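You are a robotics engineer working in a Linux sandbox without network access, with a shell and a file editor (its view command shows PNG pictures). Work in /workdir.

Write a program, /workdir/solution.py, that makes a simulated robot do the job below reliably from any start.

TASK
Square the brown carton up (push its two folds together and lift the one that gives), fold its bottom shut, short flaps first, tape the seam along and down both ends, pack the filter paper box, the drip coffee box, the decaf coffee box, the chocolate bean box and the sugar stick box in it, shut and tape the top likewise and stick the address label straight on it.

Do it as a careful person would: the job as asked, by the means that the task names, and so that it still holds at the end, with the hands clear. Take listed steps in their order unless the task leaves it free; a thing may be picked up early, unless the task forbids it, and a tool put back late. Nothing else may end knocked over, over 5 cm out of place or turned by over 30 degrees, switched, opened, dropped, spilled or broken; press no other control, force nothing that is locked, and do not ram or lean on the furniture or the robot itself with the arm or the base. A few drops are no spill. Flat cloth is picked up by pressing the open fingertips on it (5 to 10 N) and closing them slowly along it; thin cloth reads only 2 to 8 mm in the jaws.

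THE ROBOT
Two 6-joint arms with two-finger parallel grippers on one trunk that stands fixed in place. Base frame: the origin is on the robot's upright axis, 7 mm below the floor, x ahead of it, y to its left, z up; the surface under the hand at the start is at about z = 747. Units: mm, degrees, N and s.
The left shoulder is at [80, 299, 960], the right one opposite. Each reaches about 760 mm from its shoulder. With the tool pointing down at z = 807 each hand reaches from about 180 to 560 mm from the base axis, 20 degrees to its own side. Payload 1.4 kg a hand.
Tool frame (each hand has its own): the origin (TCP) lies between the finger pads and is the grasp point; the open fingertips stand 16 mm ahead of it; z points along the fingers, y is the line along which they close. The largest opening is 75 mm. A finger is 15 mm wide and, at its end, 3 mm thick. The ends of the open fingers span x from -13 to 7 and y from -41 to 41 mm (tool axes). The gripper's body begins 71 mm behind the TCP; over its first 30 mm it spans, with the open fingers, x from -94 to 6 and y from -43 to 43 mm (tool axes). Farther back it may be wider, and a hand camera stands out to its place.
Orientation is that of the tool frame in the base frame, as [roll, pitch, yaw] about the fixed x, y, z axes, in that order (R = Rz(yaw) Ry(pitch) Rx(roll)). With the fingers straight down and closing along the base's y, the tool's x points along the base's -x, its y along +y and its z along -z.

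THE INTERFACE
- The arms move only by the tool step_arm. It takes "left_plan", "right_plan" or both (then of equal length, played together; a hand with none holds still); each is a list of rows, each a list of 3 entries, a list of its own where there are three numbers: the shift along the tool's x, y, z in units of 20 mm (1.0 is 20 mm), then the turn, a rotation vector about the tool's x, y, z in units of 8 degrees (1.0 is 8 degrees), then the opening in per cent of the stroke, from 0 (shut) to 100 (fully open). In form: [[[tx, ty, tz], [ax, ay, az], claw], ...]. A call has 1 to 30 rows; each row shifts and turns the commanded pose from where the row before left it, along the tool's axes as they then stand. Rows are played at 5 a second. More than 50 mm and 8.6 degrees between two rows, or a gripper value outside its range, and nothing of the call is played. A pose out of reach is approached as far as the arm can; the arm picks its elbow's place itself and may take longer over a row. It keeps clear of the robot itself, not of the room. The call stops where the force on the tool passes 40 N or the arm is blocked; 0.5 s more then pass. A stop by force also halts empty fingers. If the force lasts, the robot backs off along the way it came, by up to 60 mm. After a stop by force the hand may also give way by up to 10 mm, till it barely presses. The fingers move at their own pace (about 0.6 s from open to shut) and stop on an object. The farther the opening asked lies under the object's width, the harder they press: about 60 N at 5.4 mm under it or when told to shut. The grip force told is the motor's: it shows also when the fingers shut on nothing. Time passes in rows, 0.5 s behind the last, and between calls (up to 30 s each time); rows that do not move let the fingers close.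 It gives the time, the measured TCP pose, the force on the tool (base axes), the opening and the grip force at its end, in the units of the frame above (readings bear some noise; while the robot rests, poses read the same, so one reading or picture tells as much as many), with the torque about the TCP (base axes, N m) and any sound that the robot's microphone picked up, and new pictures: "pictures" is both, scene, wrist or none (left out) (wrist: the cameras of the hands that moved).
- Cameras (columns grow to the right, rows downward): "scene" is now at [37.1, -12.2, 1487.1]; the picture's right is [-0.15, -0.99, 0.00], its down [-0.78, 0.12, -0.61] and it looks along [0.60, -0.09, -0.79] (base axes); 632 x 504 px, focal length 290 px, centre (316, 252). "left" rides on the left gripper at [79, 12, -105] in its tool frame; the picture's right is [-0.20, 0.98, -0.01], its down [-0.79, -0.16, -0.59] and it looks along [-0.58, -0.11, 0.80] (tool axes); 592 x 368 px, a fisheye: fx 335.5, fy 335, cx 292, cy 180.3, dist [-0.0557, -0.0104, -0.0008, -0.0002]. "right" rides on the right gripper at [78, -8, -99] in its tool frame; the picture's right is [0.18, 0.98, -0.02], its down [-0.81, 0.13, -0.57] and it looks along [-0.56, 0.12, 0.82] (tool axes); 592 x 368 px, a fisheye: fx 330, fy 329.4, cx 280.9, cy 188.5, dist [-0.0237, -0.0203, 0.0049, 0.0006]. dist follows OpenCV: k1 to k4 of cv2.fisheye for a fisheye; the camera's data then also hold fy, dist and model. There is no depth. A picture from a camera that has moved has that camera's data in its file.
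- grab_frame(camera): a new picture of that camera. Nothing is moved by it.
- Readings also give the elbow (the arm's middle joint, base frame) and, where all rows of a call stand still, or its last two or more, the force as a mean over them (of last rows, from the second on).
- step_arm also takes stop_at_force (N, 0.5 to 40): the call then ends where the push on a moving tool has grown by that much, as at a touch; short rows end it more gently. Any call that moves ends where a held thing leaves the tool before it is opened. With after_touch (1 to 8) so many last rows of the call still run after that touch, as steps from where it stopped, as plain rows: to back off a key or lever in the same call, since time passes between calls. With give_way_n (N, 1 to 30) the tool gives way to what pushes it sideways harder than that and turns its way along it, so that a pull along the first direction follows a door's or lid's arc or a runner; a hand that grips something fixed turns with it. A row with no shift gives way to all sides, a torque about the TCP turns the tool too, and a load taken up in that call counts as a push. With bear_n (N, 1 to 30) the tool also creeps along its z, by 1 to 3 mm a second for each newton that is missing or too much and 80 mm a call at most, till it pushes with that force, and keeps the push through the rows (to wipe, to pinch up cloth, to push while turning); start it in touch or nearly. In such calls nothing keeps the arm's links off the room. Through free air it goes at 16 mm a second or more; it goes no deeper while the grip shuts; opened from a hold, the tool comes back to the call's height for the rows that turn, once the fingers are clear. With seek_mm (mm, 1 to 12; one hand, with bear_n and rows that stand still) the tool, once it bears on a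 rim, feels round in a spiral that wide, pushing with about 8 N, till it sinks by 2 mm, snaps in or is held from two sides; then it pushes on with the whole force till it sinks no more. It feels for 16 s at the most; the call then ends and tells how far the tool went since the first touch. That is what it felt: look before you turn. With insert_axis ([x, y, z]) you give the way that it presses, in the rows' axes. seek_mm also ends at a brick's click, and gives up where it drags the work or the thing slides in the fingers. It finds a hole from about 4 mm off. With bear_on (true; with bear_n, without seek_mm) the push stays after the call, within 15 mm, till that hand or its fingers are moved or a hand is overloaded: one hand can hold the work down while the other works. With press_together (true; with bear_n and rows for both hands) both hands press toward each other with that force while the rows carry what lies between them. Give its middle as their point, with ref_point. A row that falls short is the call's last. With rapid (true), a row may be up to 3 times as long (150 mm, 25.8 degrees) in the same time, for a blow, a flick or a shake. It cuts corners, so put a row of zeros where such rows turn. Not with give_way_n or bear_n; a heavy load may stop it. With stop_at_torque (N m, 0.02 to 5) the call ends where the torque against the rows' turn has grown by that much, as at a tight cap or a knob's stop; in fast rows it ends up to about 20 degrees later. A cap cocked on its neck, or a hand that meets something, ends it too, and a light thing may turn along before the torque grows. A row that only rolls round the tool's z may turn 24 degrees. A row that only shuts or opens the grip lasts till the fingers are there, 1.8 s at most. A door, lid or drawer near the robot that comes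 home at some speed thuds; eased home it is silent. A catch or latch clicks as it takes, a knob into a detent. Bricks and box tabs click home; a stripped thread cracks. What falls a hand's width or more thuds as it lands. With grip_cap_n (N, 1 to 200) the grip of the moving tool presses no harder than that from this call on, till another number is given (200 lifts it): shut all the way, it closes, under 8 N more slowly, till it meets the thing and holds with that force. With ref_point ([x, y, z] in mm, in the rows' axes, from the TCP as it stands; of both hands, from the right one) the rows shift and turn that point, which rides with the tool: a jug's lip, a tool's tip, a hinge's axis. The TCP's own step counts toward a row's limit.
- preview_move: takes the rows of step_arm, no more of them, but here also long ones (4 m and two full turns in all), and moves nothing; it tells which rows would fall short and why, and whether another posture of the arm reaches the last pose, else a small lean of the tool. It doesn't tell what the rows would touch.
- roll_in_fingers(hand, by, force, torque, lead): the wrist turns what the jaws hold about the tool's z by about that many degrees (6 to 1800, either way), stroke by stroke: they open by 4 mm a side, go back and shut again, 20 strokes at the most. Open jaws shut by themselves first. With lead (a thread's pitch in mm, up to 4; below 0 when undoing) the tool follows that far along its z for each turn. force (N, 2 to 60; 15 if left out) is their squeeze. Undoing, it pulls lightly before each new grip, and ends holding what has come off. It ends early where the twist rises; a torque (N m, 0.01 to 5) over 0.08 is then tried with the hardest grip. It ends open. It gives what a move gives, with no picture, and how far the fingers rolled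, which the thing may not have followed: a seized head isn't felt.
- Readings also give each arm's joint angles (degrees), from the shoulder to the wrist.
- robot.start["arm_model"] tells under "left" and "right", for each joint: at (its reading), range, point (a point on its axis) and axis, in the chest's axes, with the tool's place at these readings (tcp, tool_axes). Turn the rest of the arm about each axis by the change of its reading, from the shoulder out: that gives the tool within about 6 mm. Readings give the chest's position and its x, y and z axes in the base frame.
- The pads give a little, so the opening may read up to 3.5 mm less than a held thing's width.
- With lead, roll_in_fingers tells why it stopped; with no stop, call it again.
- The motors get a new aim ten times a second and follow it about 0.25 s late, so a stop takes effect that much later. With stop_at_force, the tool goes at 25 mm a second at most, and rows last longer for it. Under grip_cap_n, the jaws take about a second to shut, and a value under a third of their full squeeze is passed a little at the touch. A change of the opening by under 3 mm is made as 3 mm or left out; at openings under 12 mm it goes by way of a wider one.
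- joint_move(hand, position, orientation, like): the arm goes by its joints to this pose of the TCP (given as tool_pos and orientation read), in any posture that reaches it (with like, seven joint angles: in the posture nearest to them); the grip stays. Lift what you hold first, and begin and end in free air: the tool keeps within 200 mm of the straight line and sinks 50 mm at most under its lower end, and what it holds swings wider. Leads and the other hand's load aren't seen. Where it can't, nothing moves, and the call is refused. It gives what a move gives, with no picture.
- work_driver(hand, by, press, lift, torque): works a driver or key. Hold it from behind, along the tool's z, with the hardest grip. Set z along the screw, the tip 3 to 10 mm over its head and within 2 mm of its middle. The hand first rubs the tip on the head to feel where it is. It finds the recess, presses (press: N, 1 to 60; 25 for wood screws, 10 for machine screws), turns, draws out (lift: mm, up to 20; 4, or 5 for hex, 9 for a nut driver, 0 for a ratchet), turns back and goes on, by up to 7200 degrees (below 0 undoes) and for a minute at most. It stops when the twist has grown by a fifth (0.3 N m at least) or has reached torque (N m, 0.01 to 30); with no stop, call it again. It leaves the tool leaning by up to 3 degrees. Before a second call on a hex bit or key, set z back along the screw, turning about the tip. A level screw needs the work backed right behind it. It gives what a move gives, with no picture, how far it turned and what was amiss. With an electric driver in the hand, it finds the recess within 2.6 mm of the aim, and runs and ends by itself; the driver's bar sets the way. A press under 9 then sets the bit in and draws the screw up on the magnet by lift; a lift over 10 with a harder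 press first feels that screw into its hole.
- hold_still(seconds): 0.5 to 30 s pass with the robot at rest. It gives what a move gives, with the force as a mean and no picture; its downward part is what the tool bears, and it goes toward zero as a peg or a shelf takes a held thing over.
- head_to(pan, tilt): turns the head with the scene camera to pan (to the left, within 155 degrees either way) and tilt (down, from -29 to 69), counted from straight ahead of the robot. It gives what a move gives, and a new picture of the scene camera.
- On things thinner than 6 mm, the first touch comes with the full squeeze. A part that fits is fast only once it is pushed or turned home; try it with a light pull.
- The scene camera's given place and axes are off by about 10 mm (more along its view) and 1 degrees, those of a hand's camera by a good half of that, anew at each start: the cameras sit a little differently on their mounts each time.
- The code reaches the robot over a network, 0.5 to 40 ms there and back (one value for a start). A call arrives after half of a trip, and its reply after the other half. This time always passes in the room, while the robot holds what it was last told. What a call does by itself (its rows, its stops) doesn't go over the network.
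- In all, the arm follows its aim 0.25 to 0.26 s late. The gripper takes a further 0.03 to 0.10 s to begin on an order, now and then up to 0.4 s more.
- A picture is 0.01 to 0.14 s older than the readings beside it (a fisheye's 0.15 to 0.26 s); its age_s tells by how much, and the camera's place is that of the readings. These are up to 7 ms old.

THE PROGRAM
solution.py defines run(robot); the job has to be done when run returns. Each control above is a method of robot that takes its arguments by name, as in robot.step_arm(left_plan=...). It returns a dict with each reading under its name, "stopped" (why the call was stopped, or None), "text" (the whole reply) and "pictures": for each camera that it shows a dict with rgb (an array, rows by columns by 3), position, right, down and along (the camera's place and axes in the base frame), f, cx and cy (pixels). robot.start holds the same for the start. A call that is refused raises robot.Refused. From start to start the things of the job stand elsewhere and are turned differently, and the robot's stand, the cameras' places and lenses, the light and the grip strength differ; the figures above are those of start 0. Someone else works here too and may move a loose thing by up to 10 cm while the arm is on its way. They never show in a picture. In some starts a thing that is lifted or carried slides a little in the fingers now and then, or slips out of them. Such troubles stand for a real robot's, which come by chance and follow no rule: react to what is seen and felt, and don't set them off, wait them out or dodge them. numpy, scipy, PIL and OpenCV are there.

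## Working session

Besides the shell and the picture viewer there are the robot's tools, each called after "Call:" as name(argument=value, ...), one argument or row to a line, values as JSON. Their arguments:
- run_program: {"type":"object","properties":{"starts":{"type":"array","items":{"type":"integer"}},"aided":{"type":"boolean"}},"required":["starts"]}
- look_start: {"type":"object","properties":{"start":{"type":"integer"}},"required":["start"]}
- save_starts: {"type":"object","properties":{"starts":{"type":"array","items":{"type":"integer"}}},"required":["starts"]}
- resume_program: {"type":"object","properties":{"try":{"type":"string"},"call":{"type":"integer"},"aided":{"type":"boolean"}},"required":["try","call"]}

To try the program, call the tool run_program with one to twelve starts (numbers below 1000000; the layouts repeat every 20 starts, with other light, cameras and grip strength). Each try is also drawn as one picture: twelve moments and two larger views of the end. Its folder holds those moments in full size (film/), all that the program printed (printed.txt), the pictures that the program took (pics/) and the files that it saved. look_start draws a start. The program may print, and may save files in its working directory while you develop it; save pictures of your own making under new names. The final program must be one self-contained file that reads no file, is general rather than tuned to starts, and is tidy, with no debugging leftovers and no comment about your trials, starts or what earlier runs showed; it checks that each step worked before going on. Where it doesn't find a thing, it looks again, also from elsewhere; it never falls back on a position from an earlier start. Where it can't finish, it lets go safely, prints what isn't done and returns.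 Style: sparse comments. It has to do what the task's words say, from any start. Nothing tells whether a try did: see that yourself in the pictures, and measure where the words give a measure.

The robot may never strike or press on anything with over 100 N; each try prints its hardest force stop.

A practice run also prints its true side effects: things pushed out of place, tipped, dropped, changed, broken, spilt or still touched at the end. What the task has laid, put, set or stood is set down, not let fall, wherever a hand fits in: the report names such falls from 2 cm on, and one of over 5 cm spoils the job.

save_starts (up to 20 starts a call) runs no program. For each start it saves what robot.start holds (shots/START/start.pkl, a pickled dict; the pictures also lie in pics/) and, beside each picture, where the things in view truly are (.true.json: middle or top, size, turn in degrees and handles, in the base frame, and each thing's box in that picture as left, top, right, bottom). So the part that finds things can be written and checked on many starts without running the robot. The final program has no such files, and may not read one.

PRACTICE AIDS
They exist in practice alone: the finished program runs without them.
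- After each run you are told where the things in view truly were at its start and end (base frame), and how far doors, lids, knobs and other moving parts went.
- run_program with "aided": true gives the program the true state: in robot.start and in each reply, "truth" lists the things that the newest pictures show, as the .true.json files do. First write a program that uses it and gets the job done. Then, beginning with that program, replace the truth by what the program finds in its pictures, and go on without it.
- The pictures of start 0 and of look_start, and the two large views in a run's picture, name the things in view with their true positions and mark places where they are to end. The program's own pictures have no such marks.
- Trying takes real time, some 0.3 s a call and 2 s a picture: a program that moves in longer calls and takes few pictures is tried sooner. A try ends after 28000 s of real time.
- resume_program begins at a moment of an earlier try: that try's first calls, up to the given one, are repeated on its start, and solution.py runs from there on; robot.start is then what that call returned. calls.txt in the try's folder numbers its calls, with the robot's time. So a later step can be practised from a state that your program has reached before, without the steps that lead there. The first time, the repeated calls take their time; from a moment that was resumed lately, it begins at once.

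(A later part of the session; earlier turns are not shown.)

```bash
cd /workdir && cat src/kin.py src/cam.py src/rig.py
```

```text
import copy
import math
import time

import cv2
import numpy as np
from scipy.linalg import block_diag
from scipy.optimize import least_squares
from scipy.spatial.distance import cdist
from scipy.spatial.transform import Rotation

HANDS = ("left", "right")
UP = np.array([0.0, 0.0, 1.0])


def vec(*a):
    return np.array(a, float)


def unit(v):
    v = np.asarray(v, float)
    return v / np.linalg.norm(v)


def rot(axis, deg):
    return Rotation.from_rotvec(unit(axis) * math.radians(deg)).as_matrix()


def rotv(v):
    return Rotation.from_rotvec(np.radians(v)).as_matrix()


def logr(R):
    return np.degrees(Rotation.from_matrix(R).as_rotvec())


def pose(p, R=None):
    T = np.eye(4)
    T[:3, 3] = p
    if R is not None:
        T[:3, :3] = R
    return T


def inv(T):
    return pose(-T[:3, :3].T @ T[:3, 3], T[:3, :3].T)


def apply(T, p):
    return np.asarray(p, float) @ T[:3, :3].T + T[:3, 3]


def axes(z, x=None, y=None):
    z = unit(z)
    if x is not None:
        y = unit(np.cross(z, x))
    else:
        y = unit(y - z * np.dot(y, z))
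    return np.column_stack([np.cross(y, z), y, z])


def blend(A, B, s):
    return pose(A[:3, 3] + s * (B[:3, 3] - A[:3, 3]), A[:3, :3] @ rotv(s * logr(A[:3, :3].T @ B[:3, :3])))


def wrap(a, period=360.0):
    return (a + period / 2) % period - period / 2


UPPER, FORE, FORE_BEND, WRIST, REACH, OFFSET = 264.0, 252.2, 13.76, 74.0, 166.3, 44.0
LIMITS = np.array([[-148, 173], [-88, 118], [2, 175], [-88, 88], [2, 178], [-118, 118]], float)


def side(hand):
    return 1.0 if hand == "left" else -1.0


def rx(deg):
    c, s = math.cos(math.radians(deg)), math.sin(math.radians(deg))
    return np.array([[1, 0, 0], [0, c, -s], [0, s, c]])


def ry(deg):
    c, s = math.cos(math.radians(deg)), math.sin(math.radians(deg))
    return np.array([[c, 0, s], [0, 1, 0], [-s, 0, c]])


def rz(deg):
    c, s = math.cos(math.radians(deg)), math.sin(math.radians(deg))
    return np.array([[c, -s, 0], [s, c, 0], [0, 0, 1]])


def chain(hand, q):
    """Shoulder, elbow, wrist, knuckle and tool pose at these joint angles."""
    s = side(hand)
    R = rz(-s * q[0])
    shoulder = vec(60, 300 * s, 960) + 20 * R[:, 0]
    elbow = shoulder + UPPER * (R @ ry(q[1]))[:, 2]
    wrist = elbow + FORE * (R @ ry(q[1] + q[2] - FORE_BEND))[:, 2]
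    R = R @ ry(q[1] + q[2] + q[3])
    knuckle = wrist + WRIST * R[:, 2]
    R = R @ rx(-s * (q[4] - 90)) @ rz(-s * q[5])
    return shoulder, elbow, wrist, knuckle, pose(knuckle + R @ vec(OFFSET, 0, REACH), R)


def solve_arm(hand, T):
    s = side(hand)
    R = T[:3, :3]
    k = T[:3, 3] - R @ vec(OFFSET, 0, REACH) - vec(60, 300 * s, 960)
    turn = math.atan2(k[1], k[0])
    c, n = math.cos(turn), math.sin(turn)
    L = np.array([[c, n, 0], [-n, c, 0], [0, 0, 1]]) @ R
    swing = -math.asin(max(-1.0, min(1.0, L[1, 2])))
    pitch = math.atan2(L[0, 2], L[2, 2]) % (2 * math.pi)
    roll = math.atan2(L[1, 0], L[1, 1])
    r = math.hypot(k[0], k[1]) - 20 - WRIST * math.sin(pitch)
    h = k[2] - WRIST * math.cos(pitch)
    d = math.hypot(r, h)
    cos_bend = (d * d - UPPER ** 2 - FORE ** 2) / (2 * UPPER * FORE)
    bend = math.acos(max(-1.0, min(1.0, cos_bend)))
    lean = math.atan2(r, h) - math.atan2(FORE * math.sin(bend), UPPER + FORE * math.cos(bend))
    q = np.degrees([-s * turn, lean, bend, pitch - lean - bend, -s * swing, -s * roll])
    q += (0, 0, FORE_BEND, -FORE_BEND, 90, 0)
    margin = min((q - LIMITS[:, 0]).min(), (LIMITS[:, 1] - q).min(), (UPPER + FORE - 4 - d) / 2)
    return q, margin


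def jacobian(hand, q):
    s = side(hand)
    shoulder, elbow, wrist, knuckle, T = chain(hand, q)
    R = rz(-s * q[0]) @ ry(q[1] + q[2] + q[3])
    spin = np.array([-s * UP, R[:, 1], R[:, 1], R[:, 1], -s * R[:, 0], -s * T[:3, 2]])
    points = np.array([vec(60, 300 * s, 960), shoulder, elbow, wrist, knuckle, knuckle])
    return np.vstack([np.cross(spin, T[:3, 3] - points).T / 1000, spin.T])


class View:
    def __init__(self, pic):
        self.rgb = np.ascontiguousarray(pic["rgb"])
        M = np.column_stack([pic["right"], pic["down"], pic["along"]]).astype(float)
        u, _, vt = np.linalg.svd(M)
        self.T = pose(pic["position"], u @ vt)
        self.f = vec(pic["f"], pic.get("fy", pic["f"]))
        self.c = vec(pic["cx"], pic["cy"]) - 0.5
        self.k = np.array(pic["dist"], float) if "dist" in pic else None

    def bent(self, t):
        k, s = self.k, t * t
        return t * (1 + s * (k[0] + s * (k[1] + s * (k[2] + s * k[3]))))

    def project(self, P):
        Q = apply(inv(self.T), P)
        if self.k is None:
            return Q[..., :2] / np.maximum(Q[..., 2:], 1e-3) * self.f + self.c
        r = np.maximum(np.linalg.norm(Q[..., :2], axis=-1, keepdims=True), 1e-9)
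        return Q[..., :2] / r * self.bent(np.minimum(np.arctan2(r, Q[..., 2:]), 1.35)) * self.f + self.c

    def rays(self, px):
        u = (np.asarray(px, float) - self.c) / self.f
        r = np.maximum(np.linalg.norm(u, axis=-1, keepdims=True), 1e-9)
        if self.k is None:
            t = np.arctan(r)
        else:
            table = np.linspace(0, 1.35, 400)
            t = np.interp(r, np.maximum.accumulate(self.bent(table)), table)
        return np.concatenate([u / r * np.sin(t), np.cos(t)], -1) @ self.T[:3, :3].T

    def on_plane(self, px, point, normal=UP):
        d, o = self.rays(px), self.T[:3, 3]
        return o + d * (np.dot(np.asarray(point, float) - o, normal) / (d @ normal))[..., None]

    def sample(self, P, image=None):
        uv = self.project(P).astype(np.float32)
        return cv2.remap(self.rgb if image is None else image, uv[..., 0], uv[..., 1], cv2.INTER_LINEAR)


class Trouble(Exception):
    pass


def reading(reply, hand):
    R = Rotation.from_euler("xyz", reply[hand + "_orientation"], degrees=True).as_matrix()
    return pose(reply[hand + "_tool_pos"], R)


def gap(A, B):
    return np.linalg.norm(B[:3, 3] - A[:3, 3]), np.linalg.norm(logr(A[:3, :3].T @ B[:3, :3]))


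def nudge(a):
    return pose(a[:3], rotv(a[3:6]))


DOWN = axes((0, 0, -1), x=(-1, 0, 0))
STIFFNESS = np.radians([80.0, 80.0, 80.0, 10.0, 10.0, 10.0])
FRICTION = vec(0.33, 0.85, 0.6, 0.55, 0.55, 0.6)
SAG = vec(0, 0.1, 0.02, 0.35, 0.4, 0.3)
BACKLASH = vec(0.17, 0.04, 0, 0.04, 0.07, 0.05)
STROKE = 75.0


def droop(hand, q):
    weight = vec(0, 0, -10)
    lever = chain(hand, q)[-1][:3, :3] @ vec(-0.035, 0, -0.1)
    return SAG * (jacobian(hand, q).T @ np.r_[weight, np.cross(lever, weight)])


class Arm:
    """One arm: its calibration, and what it was last told."""

    def __init__(self, hand, reply):
        self.hand = hand
        self.zero = np.zeros(6)
        self.mount = inv(reading(reply, hand)) @ View(reply["pictures"][hand]).T
        self.sent = reading(reply, hand)
        self.q = solve_arm(hand, self.sent)[0]
        self.heading = np.zeros(6)
        self.trim = np.zeros(6)
        self.push = np.zeros(6)
        self.load = (0.0, np.zeros(3))
        self.width = min(STROKE, reply[hand + "_opening"])

    def true_pose(self, q):
        return chain(self.hand, q + self.zero + droop(self.hand, q) - BACKLASH * self.heading)[-1]

    @property
    def aim(self):
        return chain(self.hand, self.q + self.zero + droop(self.hand, self.q))[-1]

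    def motor_angles(self, T):
        q, margin = solve_arm(self.hand, T)
        if margin < -0.5:
            raise Trouble("the %s hand cannot reach %s" % (self.hand, T[:3, 3].round()))
        return q - self.zero - droop(self.hand, q)

    def strain(self, q, T, push):
        lift = self.load[0] * UP
        return jacobian(self.hand, q).T @ (push + np.r_[lift, np.cross(T[:3, :3] @ self.load[1] / 1000, lift)]) / STIFFNESS

    def strained(self, goal):
        q = solve_arm(self.hand, goal.T)[0]
        return q + self.strain(q, goal.T, goal.push)

    def rows(self, T, width, push):
        """Rows toward true pose T, led so as to beat the joints' friction and to push as asked."""
        q = self.motor_angles(T)
        self.heading = np.clip(self.heading + 5 * (q - self.q), -1, 1)
        self.trim *= np.exp(-np.abs(q - self.q) / 3)
        self.q, self.width, self.push = q, width, push
        lead = (FRICTION + BACKLASH) * self.heading + self.trim + self.strain(q, T, push)
        q = np.clip(q + lead, LIMITS[:, 0] + 0.3, LIMITS[:, 1] - 0.3)
        q[2] = max(q[2], FORE_BEND + 8)
        return chain(self.hand, q)[-1]


class Rig:
    def __init__(self, robot):
        self.robot = robot
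        self.last = robot.start
        self.arms = {h: Arm(h, robot.start) for h in HANDS}
        self.head = np.eye(4)
        self.heard = []

    def call(self, name, **kw):
        reply = getattr(self.robot, name)(**kw)
        for line in reply["text"].splitlines():
            if line.startswith("heard: "):
                self.heard += line[7:].split(", ")
        if "left_tool_pos" in reply:
            self.last = reply
        return reply

    def joints(self, hand):
        return solve_arm(hand, reading(self.last, hand))[0]

    def at(self, hand):
        return self.arms[hand].true_pose(self.joints(hand))

    def aim(self, hand):
        return self.arms[hand].aim

    def opening(self, hand):
        return self.last[hand + "_opening"]

    def play(self, paths, **kw):
        """paths: for each hand a list of (true pose, opening in mm, wrench), all of one length."""
        goals = {h: [(self.arms[h].rows(*step), step[1]) for step in path] for h, path in paths.items()}
        marks = {h: [(self.arms[h].sent, None)] for h in paths}
        for i in range(len(next(iter(paths.values())))):
            spans = [gap(marks[h][-1][0], goals[h][i][0]) for h in paths]
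            n = max(1, math.ceil(max(max(d / 49, a / 8.4) for d, a in spans)))
            for h in paths:
                A, (B, width) = marks[h][-1][0], goals[h][i]
                marks[h] += [(blend(A, B, (k + 1) / n), width) for k in range(n)]
        total = len(next(iter(marks.values()))) - 1
        size = math.ceil(total / math.ceil(total / 30))
        for first in range(0, total, size):
            plans = {}
            for h in paths:
                part = marks[h][first:first + size + 1]
                steps = [(inv(A) @ B, width) for (A, _), (B, width) in zip(part, part[1:])]
                plans[h + "_plan"] = [[(D[:3, 3] / 20).tolist(), (logr(D[:3, :3]) / 8).tolist(),
                                       float(np.clip(100 * width / STROKE, 0, 100))] for D, width in steps]
                self.arms[h].sent = part[-1][0]
            reply = self.call("step_arm", **plans, **kw)
            if reply["stopped"] or "out of reach" in reply["text"]:
                for h in paths:
                    self.resync(h)
                raise Trouble(reply["stopped"] or "an arm fell short of its goal")

    def resync(self, hand):
        arm = self.arms[hand]
        arm.sent, arm.q = reading(self.last, hand), self.joints(hand)
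        arm.trim, arm.push = np.zeros(6), np.zeros(6)
        try:
            self.call("joint_move", hand=hand, position=list(self.last[hand + "_tool_pos"]),
                      orientation=list(self.last[hand + "_orientation"]), like=list(self.last[hand + "_joint angles"]))
        except self.robot.Refused as e:
            note("resync refused", e)

    def leg(self, hand, A, B, speed, joints):
        d, a = gap(A, B)
        n = max(1, math.ceil(max(5 * d / speed, a / min(7.5, max(2.5, speed / 12)))))
        if not joints:
            return n, lambda s: blend(A, B, s)
        qa, qb = solve_arm(hand, A)[0], solve_arm(hand, B)[0]
        return math.ceil(1.1 * n), lambda s: chain(hand, qa + s * (qb - qa))[-1]

    def move(self, goals, speed=150, joints=False, dwell=0, **kw):
        """goals: for each hand a list of Goal; the hands pass their goals together."""
        goals = {h: [g if isinstance(g, Goal) else Goal(g) for g in (G if isinstance(G, list) else [G])]
                 for h, G in goals.items()}
        now = {h: (self.aim(h), self.arms[h].width, self.arms[h].push) for h in goals}
        paths = {h: [] for h in goals}
        for i in range(max(map(len, goals.values()))):
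            stage = {h: G[min(i, len(G) - 1)] for h, G in goals.items()}
            pace = min([g.speed for g in stage.values() if g.speed] or [speed])
            for h, g in stage.items():
                self.arms[h].motor_angles(g.T)
            legs = {h: self.leg(h, now[h][0], g.T, pace, joints) for h, g in stage.items()}
            n = max([k for k, _ in legs.values()]
                    + [math.ceil(np.linalg.norm((g.push - now[h][2])[:3]) / 4) for h, g in stage.items()])
            for h, g in stage.items():
                _, width, push = now[h]
                width = width if g.width is None else g.width
                paths[h] += [(legs[h][1](s), width, push + s * (g.push - push)) for s in np.arange(1, n + 1) / n]
                now[h] = (g.T, width, g.push)
        for h, path in paths.items():
            path += path[-1:] * dwell
            for T, _, _ in path:
                if solve_arm(h, T)[1] < -0.5:
                    raise Trouble("the %s hand cannot pass %s" % (h, T[:3, 3].round()))
        return self.play(paths, **kw)

    def go(self, hand, T, width=None, push=None, **kw):
        return self.move({hand: Goal(T, width, push)}, **kw)

    def grip(self, hand, width, **kw):
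        arm = self.arms[hand]
        return self.play({hand: [(arm.aim, width, arm.push)] * (8 if kw else 4)}, **kw)

    def settle(self, *hands, within=1.2, tries=3):
        for _ in range(tries):
            off = [h for h in hands if gap(self.at(h), self.aim(h))[0] > within]
            if not off:
                break
            for h in off:
                arm = self.arms[h]
                error = arm.q + BACKLASH * arm.heading - self.joints(h)
                far = np.abs(error) > 0.1
                flip = far & (np.sign(error) * arm.heading < 0.9)
                arm.trim = np.clip(np.where(flip, 0, arm.trim + 0.8 * error * far), -2, 2)
                arm.heading = np.where(far, np.sign(error), arm.heading)
            self.play({h: [(self.aim(h), self.arms[h].width, self.arms[h].push)] for h in off})

    def look(self, camera):
        view = View(self.call("grab_frame", camera=camera)["pictures"][camera])
        view.camera = camera
        if camera == "scene":
            view.given = view.T
            view.T = view.T @ self.head
        else:
            view.q, view.heading = self.joints(camera), self.arms[camera].heading.copy()
            view.T = self.at(camera) @ self.arms[camera].mount
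        view.hands = {h: (solve_arm(h, self.at(h))[0], self.opening(h)) for h in HANDS}
        return view


class Goal:
    """A true tool pose, an opening, and a force (base axes) to exert at a point (tool axes)."""

    def __init__(self, T, width=None, push=None, speed=None, at=(0, 0, 14)):
        self.T, self.width, self.speed = T, width, speed
        self.push = np.zeros(6) if push is None else np.r_[push, np.cross(T[:3, :3] @ at / 1000, push)]
```

```bash
cd /workdir && cat src/calib.py src/plan.py src/things.py
```

```text
SURVEY = [(-6, 10, 98, 74, 62, -47), (3, -15, 111, 70, 89, -76), (10, 38, 70, 80, 88, -90), (38, 30, 84, 60, 115, -40),
          (30, 4, 125, 23, 68, -38), (29, 24, 98, 36, 112, 16), (43, 42, 57, 72, 101, 66), (44, 32, 82, 47, 98, 94),
          (18, 10, 92, 66, 66, 60), (13, -5, 108, 68, 105, 73), (12, -4, 130, 24, 95, 2)]
PARK = (-35, 8, 100, 68, 90, 0)
FINGERTIPS = np.array([[4.6, -39.1, 16], [4.6, 39.3, 16]])


def find_fingertips(views, mount):
    """Pixels of the two open fingertips: what stays dark in all of a hand's pictures."""
    mean = cv2.resize(np.mean([v.rgb.mean(2) for v in views], 0), None, fx=4, fy=4, interpolation=cv2.INTER_CUBIC)
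    eye = copy.copy(views[0])
    eye.T = mount
    found = []
    for tip in FINGERTIPS:
        end, root = (eye.project([tip, tip + (0, 0, -22)]) + 0.5) * 4 - 0.5
        way = unit(end - root)
        x0, y0 = np.maximum(end - 200, 0).astype(int)
        patch = mean[y0:y0 + 400, x0:x0 + 400]
        rows, cols = np.indices(patch.shape)
        grid = np.dstack([cols + x0, rows + y0])
        near = np.linalg.norm(grid - root, axis=2) < 70
        dark = np.percentile(patch[near], 15)
        for reach in (140, 24):
            around = (np.linalg.norm(grid - end - way * reach, axis=2) < reach * 0.7)
            level = (dark + np.median(patch[around])) / 2
            labels = cv2.connectedComponents(cv2.morphologyEx((patch < level).astype(np.uint8), cv2.MORPH_OPEN,
                                                              np.ones((7, 7), np.uint8)))[1]
            inside = labels[near & (labels > 0)]
            if not len(inside):
                return None
            finger = grid[labels == np.bincount(inside).argmax()]
            along = finger @ way
            end = finger[along > along.max() - 8].mean(0) + 3.5 * way
            dark = np.median(patch[np.linalg.norm(grid - end + way * 36, axis=2) < 8])
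        found.append((end + 0.5) / 4 - 0.5)
    return np.array(found)


def feature_tracks(views):
    sift = cv2.SIFT_create(1500, contrastThreshold=0.015)
    masks = {"scene": None}
    for h in HANDS:
        stack = np.array([cv2.GaussianBlur(v.rgb, (0, 0), 2) for v in views if v.camera == h], np.float32)
        change = stack.std(0).max(2)
        masks[h] = cv2.erode((change > 0.4 * np.median(change)).astype(np.uint8), np.ones((9, 9), np.uint8))
    found = []
    for v in views:
        points, marks = sift.detectAndCompute(cv2.cvtColor(v.rgb, cv2.COLOR_RGB2GRAY), masks[v.camera])
        rays = v.rays(np.array([p.pt for p in points]) - 0.25) @ v.T[:3, :3]
        found.append((rays, np.sqrt(marks / marks.sum(1, keepdims=True))))
    parent = {}

    def root(a):
        while parent.setdefault(a, a) != a:
            a = parent[a]
        return a

    for i, (rays_i, marks_i) in enumerate(found):
        for j, (rays_j, marks_j) in enumerate(found[:i]):
            likeness = marks_i @ marks_j.T
            b = likeness.argmax(1)
            best = np.partition(likeness, -2, axis=1)[:, -2:]
            a = np.flatnonzero((likeness.argmax(0)[b] == np.arange(len(b))) & (1 - best[:, 1] < 0.6 * (1 - best[:, 0])))
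            if len(a) < 10:
                continue
            p, q = rays_i[a], rays_j[b[a]]
            fits = cv2.findEssentialMat(p[:, :2] / p[:, 2:], q[:, :2] / q[:, 2:], np.eye(3), cv2.RANSAC, 0.995, 0.003, 200)[1]
            if fits is not None and np.count_nonzero(fits) >= 10:
                for k in a[fits[:, 0] > 0]:
                    parent[root((i, k))] = root((j, b[k]))
    groups = {}
    for key in list(parent):
        groups.setdefault(root(key), []).append(key)
    groups = [g for g in groups.values() if len(g) >= 3 and len({v for v, _ in g}) == len(g)]
    if len(groups) < 40:
        raise Trouble("the cameras see too little to be calibrated")
    seen = [(k, v, found[v][0][i]) for k, g in enumerate(groups) for v, i in g]
    return [np.array(column) for column in zip(*seen)]


def summed(index, values, n):
    out = np.zeros((n,) + values.shape[1:])
    np.add.at(out, index, values)
    return out


def bundle_adjust(tracks, poses, extra, spread):
    """Parameters x of poses(x) that make the tracked rays meet; extra(x) adds residuals."""
    k, v, ray = tracks
    x = np.zeros(len(spread))
    nv, n = len(poses(x)), k.max() + 1
    slack = np.zeros((nv, 6))
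    prior = np.r_[spread, np.tile([0.4, 0.4, 0.4, 0.08, 0.08, 0.08], nv)] ** 2
    across = np.cross([0, 1, 0], ray)
    across /= np.linalg.norm(across, axis=1, keepdims=True)
    basis = 320 * np.stack([across, np.cross(ray, across)], 1)

    def cameras(x):
        return np.array([pose(T[:3, 3] + a[:3], rotv(a[3:]) @ T[:3, :3]) for T, a in zip(poses(x), slack)])

    T = cameras(x)
    d, o = np.einsum("nij,nj->ni", T[v, :3, :3], ray), T[v, :3, 3]
    M = np.eye(3) - d[:, :, None] * d[:, None, :]
    X = np.linalg.solve(summed(k, M + 1e-4 * np.eye(3), n),
                        summed(k, np.einsum("nij,nj->ni", M, o) + 1e-4 * (o + 600 * d), n)[..., None])[..., 0]
    for step, scale in enumerate((40, 30, 30, 20, 15, 10, 8, 6, 4, 3, 2, 2, 1.5, 1, 1, 0.7, 0.7, 0.7, 0.7, 0.7)):
        T, more = cameras(x), extra(x)
        if step % 5 == 0:
            G, E = np.zeros((6 * nv, len(x))), np.zeros((len(more), len(prior)))
            for i, small in enumerate(1e-3 * np.diag(spread)):
                S = cameras(x + small)
                G[:, i] = np.c_[S[:, :3, 3] - T[:, :3, 3], logr(S[:, :3, :3] @ T[:, :3, :3].mT)].ravel() / small[i]
                E[:, i] = (extra(x + small) - more) / small[i]
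            G = np.c_[G, np.eye(6 * nv)]
        far = np.linalg.norm(X[k] - T[v, :3, 3], axis=1)
        d = (X[k] - T[v, :3, 3]) / far[:, None]
        B = basis @ T[v, :3, :3].mT
        r = np.einsum("nij,nj->ni", B, d)
        miss = np.linalg.norm(r, axis=1)
        w = (np.einsum("nij,nj,ni->n", T[v, :3, :3], ray, d) > 0) / (1 + (miss / scale) ** 2) / max(0.5, scale / 2) ** 2
        JX = B @ (np.eye(3) - d[:, :, None] * d[:, None, :]) / far[:, None, None]
        JC = np.concatenate([-JX, np.radians(np.cross(B, d[:, None, :]))], 2)
        wX, wC = w[:, None, None] * JX.mT, w[:, None, None] * JC.mT
        A = np.linalg.inv(summed(k, wX @ JX, n) + np.eye(3) / 200 ** 2)
        gX = summed(k, wX @ r[..., None], n)
        W = np.zeros((n, nv, 6, 3))
        W[k, v] = wC @ JX
        W = W.reshape(n, 6 * nv, 3)
        H = block_diag(*summed(v, wC @ JC, nv)) - np.hstack(W @ A) @ np.hstack(W).T
        g = summed(v, wC @ r[..., None], nv).ravel() - (W @ A @ gX).sum(0).ravel()
        wE = E.T / (1 + (more / (3 * scale)) ** 2)
        change = -np.linalg.solve(G.T @ H @ G + wE @ E + np.diag(1 / prior),
                                  G.T @ g + wE @ more + np.r_[x, slack.ravel()] / prior)
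        x += change[:len(x)]
        slack += change[len(x):].reshape(nv, 6)
        X -= (A @ (gX + W.mT @ (G @ change)[:, None]))[..., 0]
    return x, cameras(x), X[np.bincount(k, miss < 1, n) >= 4], np.median(miss)


def fit_calibration(rig, views):
    mounts = {h: rig.arms[h].mount for h in HANDS}
    own = {h: [v for v in views if v.camera == h] for h in HANDS}
    tips = {h: find_fingertips(own[h], mounts[h]) for h in HANDS}
    part = {"left": slice(6, 18), "right": slice(18, 30)}
    bent = [v.camera != "scene" and v.q + droop(v.camera, v.q) - BACKLASH * v.heading for v in views]

    def poses(x):
        return [v.given @ nudge(x) if v.camera == "scene" else
                chain(v.camera, q + x[part[v.camera]][6:])[-1] @ mounts[v.camera] @ nudge(x[part[v.camera]])
                for v, q in zip(views, bent)]

    def fingertips(x):
        out = [np.zeros(1)]
        for h in HANDS:
            if tips[h] is not None:
                eye = copy.copy(own[h][0])
                eye.T = mounts[h] @ nudge(x[part[h]])
                out.append((eye.project(FINGERTIPS) - tips[h]).ravel())
        return np.concatenate(out)

    spread = np.array([6, 6, 10, 0.7, 0.7, 0.7] + [4, 4, 7, 0.7, 0.7, 0.7, 1, 1, 1, 2, 2, 2] * 2)
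    x, cameras, points, miss = bundle_adjust(feature_tracks(views), poses, fingertips, spread)
    if miss > 1.0:
        raise Trouble("the cameras' pictures do not agree")
    for h in HANDS:
        rig.arms[h].mount = mounts[h] @ nudge(x[part[h]])
        rig.arms[h].zero = x[part[h]][6:]
    for v, T in zip(views, cameras):
        v.T = T
    rig.head = inv(views[-1].given) @ views[-1].T
    note("calibration", x, "miss", miss, "tips", fingertips(x), len(points))
    return points


def survey(rig):
    """Pictures from many postures, for calibrating the joints' zeros and the cameras' mounts."""
    for h in HANDS:
        rig.go(h, chain(h, vec(*PARK))[-1], STROKE, joints=True, speed=200)
    views = []
    for pan, tilt in ((25, 45), (-25, 45), (0, 56)):
        rig.call("head_to", pan=pan, tilt=tilt)
        views.append(rig.look("scene"))
    for h in HANDS:
        for q in SURVEY:
            rig.go(h, chain(h, vec(*q))[-1], joints=True, speed=200, dwell=2)
            views.insert(0, rig.look(h))
        rig.go(h, chain(h, vec(*PARK))[-1], joints=True, speed=200)
    return views


NOTHING = np.zeros((0, 4))


class Block:
    def __init__(self, T, size):
        self.T, self.size = T, np.asarray(size, float)

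    def corners(self):
        return apply(self.T, (np.indices((2, 2, 2)).reshape(3, 8).T - 0.5) * self.size)

    def balls(self, step=35):
        grid = np.meshgrid(*[np.linspace(-s / 2, s / 2, 2 + int(s / step)) for s in self.size])
        return np.c_[apply(self.T, np.reshape(grid, (3, -1)).T), np.zeros(grid[0].size)]


class Solids:
    """Blocks and balls to keep clear of."""

    def __init__(self, blocks, balls=NOTHING):
        self.blocks, self.balls = list(blocks), balls
        self.axes = np.hstack([np.zeros((3, 0))] + [b.T[:3, :3] for b in blocks])
        self.middle = np.ravel([b.T[:3, 3] @ b.T[:3, :3] for b in blocks])
        self.half = np.ravel([b.size / 2 for b in blocks])

    def gaps(self, balls):
        near = np.full(len(balls), 1e3)
        if self.blocks:
            d = (np.abs(balls[:, :3] @ self.axes - self.middle) - self.half).reshape(len(balls), -1, 3)
            near = (np.sqrt((np.maximum(d, 0) ** 2).sum(2)) + np.minimum(d.max(2), 0)).min(1)
        if len(self.balls):
            near = np.minimum(near, (cdist(balls[:, :3], self.balls[:, :3]) - self.balls[:, 3]).min(1))
        return near - balls[:, 3]

    def room(self, balls):
        return self.gaps(balls).min()


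FINGER = np.array([[5, -14, 2], [-2, -14, 2], [5, -5, 2.5], [-9, -5, 2.5], [4, 5, 3], [-19, 5, 3], [3, 20, 4],
                   [-14, 20, 4], [-32, 20, 4], [0, 38, 7], [-25, 38, 7], [-50, 40, 7], [-6, 58, 13], [-30, 58, 13],
                   [-58, 58, 13], [-85, 61, 12]], float)
PALM = np.array([[x, y, -79, 11] for x in (-4, -44, -84) for y in (-33, 0, 33)]
                + [[-44, 0, -z, 31] for z in (105, 135, 166)]
                + [[-83, 0, -100, 14], [15, 0, -122, 9], [50, 0, -122, 9], [87, 0, -114, 24]], float)
TRUNK = [Block(pose((-60, 0, 880)), (430, 820, 32)), Block(pose((-20, 0, 1200)), (80, 80, 700))]


def moved(T, balls):
    return np.column_stack([apply(T, balls[:, :3]), balls[:, 3]])


def hand_balls(width):
    """Balls that fill a hand, from the fingertips back."""
    x, h, r = np.repeat(FINGER, 2, axis=0).T
    return np.vstack([np.c_[x, np.resize([1, -1], len(x)) * (width / 2 + r), -h, r], PALM])


def arm_balls(hand, q, tool_balls, whole=False):
    shoulder, elbow, wrist, knuckle, T = chain(hand, q)
    plane = rz(-side(hand) * q[0])
    motor = knuckle + 0.15 * (wrist - knuckle) - np.outer((52, 76), plane @ ry(q[1] + q[2] + q[3])[:, 0])
    fore = wrist + np.outer((0, 0.2, 0.4, 0.6, 0.8), elbow - 60 * plane @ ry(q[1] + q[2])[:, 0] - wrist)
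    upper = elbow + np.outer((0, 0.25, 0.5, 0.72, 0.94, 1.15), shoulder - elbow)
    links = np.column_stack([np.vstack([motor, fore, upper]), (34, 34, 38, 35, 35, 44, 48, 50, 44, 44, 46, 46, 46)])
    return np.vstack([moved(T, tool_balls), links if whole else links[:-3]])


def ease(hand, T, tool_balls, solids):
    """How far (mm) a pose is from the joints' limits, from the solids and from the arm's own root."""
    q, margin = solve_arm(hand, T)
    if margin < 0:
        return margin - 100
    balls = arm_balls(hand, q, tool_balls, whole=True)
    return min(3 * margin, solids.room(balls[:-3]), Solids([], balls[-6:]).room(balls[:len(tool_balls)]))


def search(score, low, high, enough=np.inf, samples=300, seeds=()):
    """The best score within the bounds, and where: random samples, then hill climbing from the best."""
    dice = np.random.default_rng(0)
    low, high = np.array(low, float), np.array(high, float)
    starts = [np.array(s, float) for s in seeds] + list(dice.uniform(low, high, (samples, len(low))))
    found = []
    for best, v in sorted(((score(v), v) for v in starts), key=lambda o: -o[0])[:4]:
        for step in 0.15 * np.geomspace(1, 0.05, 40 * len(low)):
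            if best >= enough:
                return best, v
            u = np.clip(v + dice.normal(0, step * (high - low)) * (dice.random(len(low)) < 0.6), low, high)
            value = score(u)
            if value > best:
                best, v = value, u
        found.append((best, v))
    return max(found, key=lambda o: o[0])


def route(hand, a, b, tool_balls, solids, margin=25):
    """Joint-space way from a to b that keeps clear; near its ends it may be as tight as they are."""
    ends = [(chain(hand, q)[-1], solids.room(arm_balls(hand, q, tool_balls)) - 2) for q in (a, b)]
    weights = vec(1.3, 1.3, 1, 0.8, 0.7, 0.6)

    def free(p, q):
        n = 2 + int(np.abs((q - p) * weights).max() / 2.5)
        for s in sorted(np.linspace(0, 1, n), key=lambda s: abs(s - 0.5)):
            T = chain(hand, p + s * (q - p))[-1]
            need = min([margin] + [c + 0.15 * np.dot(gap(T, E), (1, 2)) for E, c in ends])
            balls = arm_balls(hand, p + s * (q - p), tool_balls, whole=True)
            if solids.room(balls[:-3]) < need or Solids([], balls[-6:]).room(balls[:len(tool_balls)]) < 0:
                return False
        return True

    if free(a, b):
        return [b]
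    dice = np.random.default_rng(0)
    low, high = np.maximum(LIMITS[:, 0], (-70, -45, 30, -80, 0, -118)) + 4, LIMITS[:, 1] - 4
    trees = [[[a]], [[b]]]
    for attempt in range(900):
        grown, other = trees[attempt % 2], trees[1 - attempt % 2]
        stem = grown[dice.integers(len(grown)) if attempt > 20 else 0]
        q = stem[-1] + dice.choice((0.3, 1, 1)) * (dice.uniform(0, 0.5) * (other[0][0] - stem[-1])
                                                   + dice.normal((0, -6, -4, 0, 0, 0), 12))
        if dice.random() < 0.35:
            q = solve_arm(hand, raised(chain(hand, stem[-1])[-1] @ nudge(dice.normal(0, 6, 6)), dice.uniform(10, 150)))[0]
        q = np.clip(q, low, high)
        if not free(stem[-1], q):
            continue
        grown.append(stem + [q])
        for twig in sorted(other, key=lambda t: np.linalg.norm((t[-1] - q) * weights))[:2]:
            if free(q, twig[-1]):
                way = (grown[-1] + twig[::-1])[::-1 if attempt % 2 else 1]
                short, i = [], 0
                while i < len(way) - 1:
                    i = next(j for j in range(len(way) - 1, i, -1) if j == i + 1 or free(way[i], way[j]))
                    short.append(way[i])
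                return short
    if margin > 5:
        return route(hand, a, b, tool_balls, solids, margin / 2.3)
    raise Trouble("the %s arm finds no free way" % hand)


def tip(p, R):
    """The tool pose that has the fingertips at p."""
    return pose(p, R) @ pose((0, 0, -16))


def raised(T, z):
    return pose((0, 0, z)) @ T


def slant(bearing, tilt, spin):
    """Tool axes: fingers down, the camera turned by spin from the robot's side, then tipped toward a bearing."""
    return rz(bearing) @ ry(-tilt) @ rz(spin - bearing) @ DOWN


def heading(T):
    return math.degrees(math.atan2(T[1, 0], T[0, 0]))


class Cell(Rig):
    """The robot among the things that it knows of."""

    def __init__(self, robot):
        super().__init__(robot)
        self.table = None
        self.blocks = {"trunk": TRUNK}
        self.held = {h: NOTHING for h in HANDS}

    def solids(self, *skip, beside=None):
        blocks = [b for name, group in self.blocks.items() if name not in skip for b in group]
        if beside is None:
            return Solids(blocks)
        other = HANDS[1 - HANDS.index(beside)]
        balls = arm_balls(other, solve_arm(other, self.at(other))[0], self.tool_balls(other), whole=True)
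        return Solids(blocks, balls + (0, 0, 0, 12))

    def tool_balls(self, hand, width=0):
        return np.vstack([hand_balls(max(self.opening(hand), width)), self.held[hand]])

    def hold(self, hand, balls=NOTHING, weight=0.0, middle=(0, 0, 0)):
        self.held[hand], self.arms[hand].load = balls, (weight, np.array(middle, float))

    def travel(self, hand, T, width=None, speed=200, **kw):
        self.arms[hand].motor_angles(T)
        way = route(hand, solve_arm(hand, self.aim(hand))[0], solve_arm(hand, T)[0], self.tool_balls(hand, width or 0),
                    self.solids(beside=hand))
        return self.move({hand: [Goal(chain(hand, q)[-1], width) for q in way]}, joints=True, speed=speed, **kw)

    def rest(self, *hands):
        for h in hands or HANDS:
            T = chain(h, vec(*PARK))[-1]
            if gap(T, self.aim(h))[0] > 15:
                self.travel(h, T)


LONG, WIDE, HIGH, FLAP, BOARD = 227.0, 157.0, 101.0, 76.0, 3.5


class Carton:
    """The squared carton. place: on the table under its middle, y along it; turns: quarter rolls about y;
    rise: how high the flaps stand that are next to be taped."""

    def __init__(self, place, turns=0):
        self.place, self.turns, self.rise = place, turns, FLAP

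    @property
    def ends(self):
        """How far it reaches along its own axis, at the bottom and at the top."""
        bottom, top = (BOARD, self.rise) if self.turns > 1 else (self.rise, FLAP)
        return -HIGH / 2 - bottom, HIGH / 2 + top

    @property
    def body(self):
        height = (WIDE / 2, HIGH / 2 + FLAP, WIDE / 2, HIGH / 2 + BOARD)[self.turns]
        return self.place @ pose((0, 0, height), ry(90 * self.turns + 90))

    @property
    def rim(self):
        return pose(self.body[:3, 3] + (0, 0, HIGH / 2 + 1), self.place[:3, :3])

    @property
    def block(self):
        low, high = self.ends
        return Block(self.body @ pose((0, 0, (low + high) / 2)), (WIDE + 2, LONG + 6, high - low))

    def hinge(self, bearing):
        """The frame of the flap's hinge that lies this way from the middle: x outward, z up."""
        reach, drop = ((WIDE - BOARD) / 2, 0) if bearing % 180 == 0 else ((LONG - BOARD) / 2, 4)
        return self.rim @ pose(rz(bearing) @ vec(reach, 0, -drop), rz(bearing))

    def shaft(self):
        """All that lies outside the open carton's walls and upright flaps."""
        return [Block(self.hinge(a) @ pose((150 - BOARD / 2, 0, FLAP - 100)), (300, 800, 200)) for a in (0, 90, 180, 270)]

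    def at(self, place, turns=0):
        other = Carton(place, self.turns + turns)
        other.rise = FLAP if turns else self.rise
        return other


ROLLER, ROLLER_RADIUS = vec(140, -47, 0), 12.0
GUN_WEIGHT, GUN_MIDDLE = 4.6, vec(18, -3, -5)
GUN_BALLS = np.array([[x, -18, 0, 18] for x in range(-140, -20, 25)]
                     + [[31 + 35 * math.cos(a), 12 + 35 * math.sin(a), 0, 32] for a in np.arange(0, 6.28, 0.8)]
                     + [[110, -30, 0, 28], [140, -47, 15, 14], [140, -47, -15, 14]], float)


def gun_blocks(G):
    parts = ((-90, -18, -5), (135, 24, 40)), ((31, 8, 0), (112, 112, 58)), ((115, -35, 0), (80, 50, 58))
    return [Block(G @ pose(middle), size) for middle, size in parts]


BOXES = {"filter paper box": vec(100, 55, 28), "drip coffee box": vec(95, 52, 40), "decaf coffee box": vec(95, 52, 40),
         "chocolate bean box": vec(75, 48, 34), "sugar stick box": vec(85, 40, 30)}
```

```bash
cd /workdir && cat src/move.py src/tape.py
```

```text
def spot(cell, x, y, yaw=0):
    return pose((x, y, cell.table), rz(yaw))


def together(cell, stages, **kw):
    return cell.move({h: [stage[h] for stage in stages] for h in HANDS}, **kw)


def set_carton(cell, carton):
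    cell.carton, cell.blocks["carton"] = carton, [carton.block]


def slide_path(cell, goal):
    """Places on the way to goal: the fingertips skid across the walls, so the carton only turns or goes endways."""
    carton, start = cell.carton, cell.carton.place
    shift = goal[:3, 3] - start[:3, 3]
    balls = moved(inv(start), carton.block.balls(25))
    balls, solids = balls[balls[:, 2] < 45], cell.solids("carton", "table")

    def places(v):
        bend = start[:3, 3] + rz(v[0]) @ vec(0, v[1], 0)
        end = bend + rz(v[2])[:, 1] * np.dot(goal[:3, 3] - bend, rz(v[2])[:, 1])
        return [start, pose(start[:3, 3], rz(v[0])), pose(bend, rz(v[0])), pose(bend, rz(v[2])), pose(end, rz(v[2])),
                pose(end, goal[:3, :3])]

    def score(v):
        way = places(v)
        cost = sum(np.dot(gap(A, B), (0.05, 0.15)) for A, B in zip(way, way[1:])) + max(gap(way[-1], goal)[0] - 3, 0)
        between = np.vstack([moved(blend(A, B, s), balls) for A, B in zip(way, way[1:]) for s in (0.5, 1)])
        stray = abs(way[2][1, 3] - 70) - max(90, abs(start[1, 3] - 70))
        return -cost - 4 * max(tight - solids.room(between), 0) - 2 * max(stray, 0)

    tight = min(10, solids.room(moved(start, balls)), solids.room(moved(goal, balls)))
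    straight = np.clip(wrap(math.degrees(math.atan2(shift[1], shift[0])) - 90, 180), -30, 30)
    seeds = [(straight, 0, straight), (heading(start), 0, heading(goal))]
    return places(search(score, (-30, -200, -30), (30, 200, 30), samples=60, seeds=seeds)[1])


def slide_grip(cell, hand, path):
    s, height = side(hand), 100 if cell.carton.turns == 1 else 80
    balls, solids = hand_balls(68), cell.solids("carton")
    own = Solids([cell.carton.at(np.eye(4)).block])

    def grip(v):
        R = ry(-v[1]) @ axes(rx(-s * abs(v[0])) @ -UP, x=(0, v[0], 0))
        return tip((0, s * (LONG / 2 + 2), height), R)

    def score(v):
        H = grip(v)
        poses = [C @ H for C in path] + [C @ pose((0, 25 * s, 0)) @ H for C in (path[0], path[-1])]
        return min([5 * own.room(moved(H, balls[18:]))] + [ease(hand, T, balls, solids) for T in poses])

    value, v = search(score, (-80, -10), (80, 30), enough=35, samples=40)
    if value < 2:
        raise Trouble("the %s hand cannot get at the carton's end" % hand)
    return grip(v)


def slide_carton(cell, goal, force=3):
    path = slide_path(cell, goal)
    grips = {h: slide_grip(cell, h, path) for h in HANDS}

    def stage(C, off=0, push=0):
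        return {h: Goal(C @ pose((0, off * side(h), 0)) @ grips[h], 68, -push * side(h) * C[:3, 1]) for h in HANDS}

    for h in HANDS:
        cell.travel(h, stage(path[0], 25)[h].T, 68)
    fine = [blend(A, B, s) for A, B in zip(path, path[1:]) for s in np.linspace(0, 1, 2 + int(gap(A, B)[1] / 5))[1:]]
    together(cell, [stage(path[0]), stage(path[0], 0, force)] + [stage(C, 0, force) for C in fine], speed=50, dwell=2)
    together(cell, [stage(path[-1]), stage(path[-1], 25)], speed=50)
    set_carton(cell, cell.carton.at(path[-1]))


def roll_path(cell, before, after, steps, lift=14):
    """Poses of the carton's body on a quarter roll, just clear of the table."""
    corners = np.array([[x, 0, z] for x in (-WIDE / 2, WIDE / 2) for z in before.ends])
    way = [blend(before.body, after.body, s) for s in np.linspace(0, 1, steps + 1)]
    return [before.body] + [raised(T, cell.table + lift - apply(T, corners)[:, 2].min()) for T in way] + [after.body]


def hug_way(hand, path, spin, most):
    """Tool poses that keep the open fingertips on an end wall, level enough not to skid."""
    flat = axes((0, -side(hand), 0), x=UP) @ rz(spin)
    free = np.minimum(vec(WIDE / 2 - 15, 0, HIGH / 2 - 14) - np.abs(flat[:, 1]) * 27, (64, 0, 25))
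    touch = vec(0, side(hand) * LONG / 2, 0) + np.clip(path[0][2, :3] + path[-1][2, :3], -1, 1) * free
    corner = vec(7 if most < 0 else -3, 0, 16)
    way = []
    for K in path:
        R = K[:3, :3] @ flat
        rise = -R[2, 0] * np.sign(most)
        tilt = min(abs(most), math.degrees(math.asin(0.23 / max(rise, -2.5 * rise, 0.23))))
        way.append(pose(apply(K, touch), R @ ry(math.copysign(tilt, most))) @ pose(-corner))
    return way


def hug_grip(cell, hand, before, after):
    path, balls, solids = roll_path(cell, before, after, 4), hand_balls(50), cell.solids("carton")

    def score(v):
        way = hug_way(hand, path, *v)
        value = 45 - np.abs(np.diff([solve_arm(hand, T)[0] for T in way], axis=0)).max() / 2
        for T in [way[0] @ pose((0, 0, -18)), way[-1] @ pose((0, 0, -18))] + way:
            value = min(value, ease(hand, T, balls, solids))
            if value < -110:
                break
        return value

    return search(score, (0, -35), (360, 24), enough=25, samples=120)


def roll_carton(cell, place, force=6):
    before, after = cell.carton, cell.carton.at(place, 1)
    path = roll_path(cell, before, after, 12)
    ways = {}
    for h in HANDS:
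        value, v = hug_grip(cell, h, before, after)
        note('hug', h, round(value), v)
        if value < 2:
            raise Trouble("the %s hand cannot roll the carton here" % h)
        ways[h] = hug_way(h, path, *v)

    def stage(i, off=0, push=0):
        return {h: Goal(ways[h][i] @ pose((0, 0, -off)), 50, -push * side(h) * path[i][:3, 1]) for h in HANDS}

    for h in HANDS:
        cell.travel(h, stage(0, 18)[h].T, 50)
    together(cell, [stage(0), stage(0, 0, force)], speed=40, dwell=2)
    together(cell, [stage(i, 0, force) for i in range(1, len(path))], speed=60, dwell=3)
    together(cell, [stage(-1), stage(-1, 18)], speed=40)
    set_carton(cell, after)


def flap_way(hand, path, turns, across, tilt, slip):
    """Tool poses that pinch a short flap at the lying carton's near mouth; at the end it pivots in the fingers."""
    point = ry(180 - 90 * turns) @ vec(across, side(hand) * (LONG - BOARD) / 2, HIGH / 2 + FLAP - 18)
    rolled = np.r_[0, np.linspace(0, 90, len(path) - 2), 90]
    return [K @ pose(point, ry(270 - 90 * turns - tilt - max(a + slip - 90, 0)) @ DOWN) for K, a in zip(path, rolled)]


def flap_grip(cell, hand, before, after):
    path, balls, solids = roll_path(cell, before, after, 4, 4), hand_balls(30), cell.solids("carton")

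    def score(v):
        way = flap_way(hand, path, before.turns, *v)
        way += [way[i] @ pose((0, 0, -50)) for i in (0, -1)]
        return min([15] + [ease(hand, T, balls, solids) for T in way]) - v[2] / 3

    return search(score, (-20, 45, 0), (35, 88, 22), enough=14, samples=30)


def stand_carton(cell, place):
    before, after = cell.carton, cell.carton.at(place, 1)
    (value, v), hand = max(((flap_grip(cell, h, before, after), h) for h in HANDS), key=lambda o: o[0][0])
    note('stand', hand, round(value), v)
    if value < -4:
        raise Trouble("no hand can stand the carton up here")
    way = flap_way(hand, roll_path(cell, before, after, 12, 4), before.turns, *v)
    cell.travel(hand, way[0] @ pose((0, 0, -50)), 30)
    cell.go(hand, way[0], speed=60)
    cell.settle(hand)
    cell.grip(hand, 0, grip_cap_n=15)
    cell.move({hand: way[1:11]}, speed=60)
    cell.move({hand: way[11:] + [Goal(way[-1], push=-5 * UP)]}, speed=40, dwell=2, grip_cap_n=6)
    show(cell, 'up', hand)
    cell.go(hand, way[-1])
    cell.grip(hand, 24)
    cell.go(hand, way[-1] @ pose((0, 0, -50)), speed=60)
    set_carton(cell, after)


GUN_GRIPS = {"right": pose((-47, -18, 0), ry(-15) @ DOWN), "left": pose((-74, -18, 0), ry(-7))}
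STEADY = 14.0
MEETING = pose((350, -20, 1170), rz(-3) @ ry(15) @ rx(82))


def hold_gun(cell, hand, grip):
    cell.gun_grip = grip
    cell.hold(hand, moved(inv(grip), GUN_BALLS), GUN_WEIGHT, apply(inv(grip), GUN_MIDDLE))


def grip_gun(cell, hand):
    cell.settle(hand)
    cell.grip(hand, 0, grip_cap_n=200)
    if not 17 < cell.opening(hand) < 27:
        cell.grip(hand, 45)
        raise Trouble("the %s hand missed the tape gun's handle" % hand)


def pick_gun(cell):
    T = find_gun(cell) @ GUN_GRIPS["right"]
    cell.travel("right", raised(T, 60), 45)
    cell.go("right", T, speed=60)
    grip_gun(cell, "right")
    hold_gun(cell, "right", GUN_GRIPS["right"])
    del cell.blocks["gun"]
    cell.go("right", raised(T, 100), speed=60)


def pass_gun(cell, giver, taker):
    cell.travel(giver, MEETING @ cell.gun_grip, speed=120)
    cell.settle(giver)
    cell.travel(taker, MEETING @ GUN_GRIPS[taker] @ pose((0, 0, -75)), 45)
    G = see_held_gun(cell, giver)
    cell.go(taker, G @ GUN_GRIPS[taker] @ pose((0, 0, -45)), speed=100)
    cell.go(taker, G @ GUN_GRIPS[taker], speed=40)
    grip_gun(cell, taker)
    cell.hold(giver)
    hold_gun(cell, taker, GUN_GRIPS[taker])
    cell.move({h: cell.aim(h) for h in HANDS}, dwell=1)
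    cell.grip(giver, 45)
    cell.go(giver, pose(-70 * side(giver) * G[:3, 2]) @ cell.aim(giver), speed=60)
    hold_gun(cell, taker, inv(see_held_gun(cell, taker)) @ cell.at(taker))
    cell.rest(giver)


def return_gun(cell):
    T = cell.gun_home @ cell.gun_grip
    cell.travel("right", raised(T, 90), speed=120)
    cell.go("right", raised(T, 12), speed=60)
    cell.settle("right")
    cell.move({"right": [T, Goal(T, push=-5 * UP, at=cell.arms["right"].load[1])]}, speed=30, dwell=2)
    cell.hold("right")
    cell.go("right", T)
    cell.grip("right", 45)
    cell.blocks["gun"] = gun_blocks(cell.gun_home)
    cell.go("right", raised(T, 70), speed=80)


class Roller:
    """Leads the tape gun's roller over the carton; s runs along the seam from its middle, z up from the lid."""

    def __init__(self, cell):
        self.cell, self.seam = cell, cell.carton.rim @ pose((0, 0, 0), rz(-90))
        self.nose = apply(inv(cell.gun_grip), ROLLER)
        self.drag, self.found = np.zeros(3), np.zeros(3)

    def tool(self, s, z, lean):
        return self.seam @ pose((s, 0, z), ry(lean) @ axes((0, 1, 0), x=-UP)) @ pose(-ROLLER) @ self.cell.gun_grip

    def goal(self, s, z, lean, push):
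        return Goal(self.tool(s, z, lean), push=self.seam[:3, :3] @ push, at=self.nose)

    def lead(self, s, z, lean, press=(0, 0, 0), within=4):
        """Presses as asked, wherever the board proves to be; the other ways it adds pull till the roller is there."""
        free, T = np.equal(press, 0), self.tool(s, z, lean)
        self.drag[~free] = 0
        J = jacobian("left", solve_arm("left", T)[0])
        J = self.seam[:3, :3].T @ (J[:3] + np.cross(J[3:].T, T[:3, :3] @ self.nose / 1000).T)
        give = (1000 * J / np.degrees(STIFFNESS) @ J.T)[np.ix_(free, free)]
        for _ in range(6):
            aim = vec(s, 0, z) + self.found
            self.cell.move({"left": self.goal(aim[0], aim[2], lean, press + self.drag)}, speed=40, dwell=1)
            error = aim - apply(inv(self.seam) @ self.cell.at("left"), self.nose)
            note((s, z), -error.round(), self.drag.round(1), self.found.round(), np.round(self.cell.last["left_force"]))
            self.found[~free] -= error[~free]
            if np.abs(self.found).max() > 22:
                break
            if np.abs(error[free]).max() >= within:
                self.drag[free] += np.clip(0.7 * np.linalg.solve(give, error[free]), -1.2, 1.2)
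            elif np.abs(error[~free]).sum() < 3:
                return
        if np.abs(error).max() > within + 14 or np.abs(self.found).max() > 22:
            raise Trouble("the tape gun's roller has lost its way on the carton")

    def wall(self, s, heights, lean):
        """Rolls along an end wall, harder each time till the tape is heard to run."""
        for force in (4.5, 6.5, 8.5):
            before = self.cell.heard.count("rip")
            for z in heights:
                self.lead(s, z, lean, (-math.copysign(force, s), 0, 0), 6)
            if self.cell.heard.count("rip") > before:
                return
        raise Trouble("the tape does not take on the carton's end")


def steadying_hold(cell, roller):
    """The gun's lean at the last wall, and where the right fingertips can bear on the lid across the left arm."""
    end, balls, options = LONG / 2 + ROLLER_RADIUS, cell.tool_balls("left"), []
    for lean in range(60, 101, 5):
        goals = [roller.goal(end + ds, z, lean, (f, 0, 0))
                 for ds, z, f in ((-21, 14, 0), (5, 14, 0), (0, -14, -5), (3, -48, -5))]
        value = min(ease("left", g.T, balls, cell.solids("carton")) for g in goals)
        if value > 8:
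            real = [arm_balls("left", solve_arm("left", g.T)[0], balls[24:], whole=True) for g in goals]
            told = [arm_balls("left", cell.arms["left"].strained(g), PALM, whole=True) for g in goals]
            options.append((lean, 3 * value, Solids([], np.vstack(real)), Solids([], np.vstack(told))))
    if not options:
        raise Trouble("the tape gun cannot reach the carton's far end")
    rim, fist = cell.carton.rim, hand_balls(0)
    lid = Solids([Block(raised(rim, -50), (WIDE, LONG, 100))])

    def plan(v):
        return options[min(int(v[0]), len(options) - 1)], rim @ tip((v[1], v[2], 0), slant(*v[3:]))

    def score(v):
        (_, value, real, told), T = plan(v)
        q, margin = solve_arm("right", T)
        if margin < 0:
            return margin - 100
        pressing = cell.arms["right"].strained(Goal(T, push=-STEADY * UP))
        return min(value, 10 * margin, 10 * lid.room(moved(T, fist[16:])),
                   real.room(arm_balls("right", q, fist, whole=True)) + 15,
                   *(told.room(arm_balls("right", p, PALM, whole=True)) for p in (q, pressing)))

    value, v = search(score, (0, -60, -80, -40, 0, -180), (len(options), 60, 90, 140, 70, 180), 50, 1500)
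    note('steady', round(value), plan(v)[0][0], v)
    if value < 30:
        raise Trouble("the right hand cannot steady the carton")
    return plan(v)[0][0], plan(v)[1]


def hold_lid(cell, y, z, width, force=0):
    return Goal(cell.carton.rim @ tip((0, y, z), axes(rx(50) @ -UP, x=(0, -1, 0))), width, -force * UP)


def run_tape(cell):
    roller, end, top = Roller(cell), LONG / 2 + ROLLER_RADIUS, ROLLER_RADIUS
    lean, steady = steadying_hold(cell, roller)
    cell.travel("left", roller.tool(-end - 35, -48, 5), speed=120)
    cell.travel("right", hold_lid(cell, -40, 70, 70).T, 70)
    cell.move({"right": [hold_lid(cell, -40, *a) for a in ((40, 70), (25, 60, 8), (15, 50, 11), (3, 40, 18))]},
              speed=30, dwell=3)
    cell.carton.rise = BOARD
    set_carton(cell, cell.carton)
    cell.heard.clear()
    roller.lead(-end - 5, -48, 5)
    roller.wall(-end, (-48, -30, -12), 5)
    roller.lead(-end - 2, -5, 10, within=10)
    roller.lead(-end - 1, top + 6, 20)
    roller.lead(-end + 17, top + 6, 25)
    for s in (-end + 17, -85, -60):
        roller.lead(s, top, 28, (0, 0, -6), 8)
    cell.move({"right": [hold_lid(cell, -40, 3, 40), hold_lid(cell, -70, 50, 40)]}, speed=50)
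    cell.rest("right")
    for s, share in ((0, 0.3), (55, 0.65), (85, 1), (end - 21, 1)):
        roller.lead(s, top, 28 + share * (lean - 28), (0, 0, -5.5), 10 if s < 90 else 5)
    roller.lead(end - 21, top + 2, lean, within=10)
    cell.travel("right", raised(steady, 20), 0, speed=120)
    cell.move({"right": [steady, Goal(steady, push=-STEADY * UP)]}, speed=30, dwell=2)
    roller.lead(end + 5, top + 2, lean)
    roller.lead(end + 5, -10, lean)
    roller.wall(end, (-12, -30, -48), lean)
    note(len(cell.heard)); show(cell, 'wall')
    roller.lead(end + 6, -45, lean, within=8)
    cell.move({"right": [steady, raised(steady, 20)]}, speed=50)
    cell.rest("right")
    cell.move({"left": [roller.tool(end + 30, -40, 45), roller.tool(end + 60, -35, 10), roller.tool(end + 110, 0, 10)]},
              speed=60)
```

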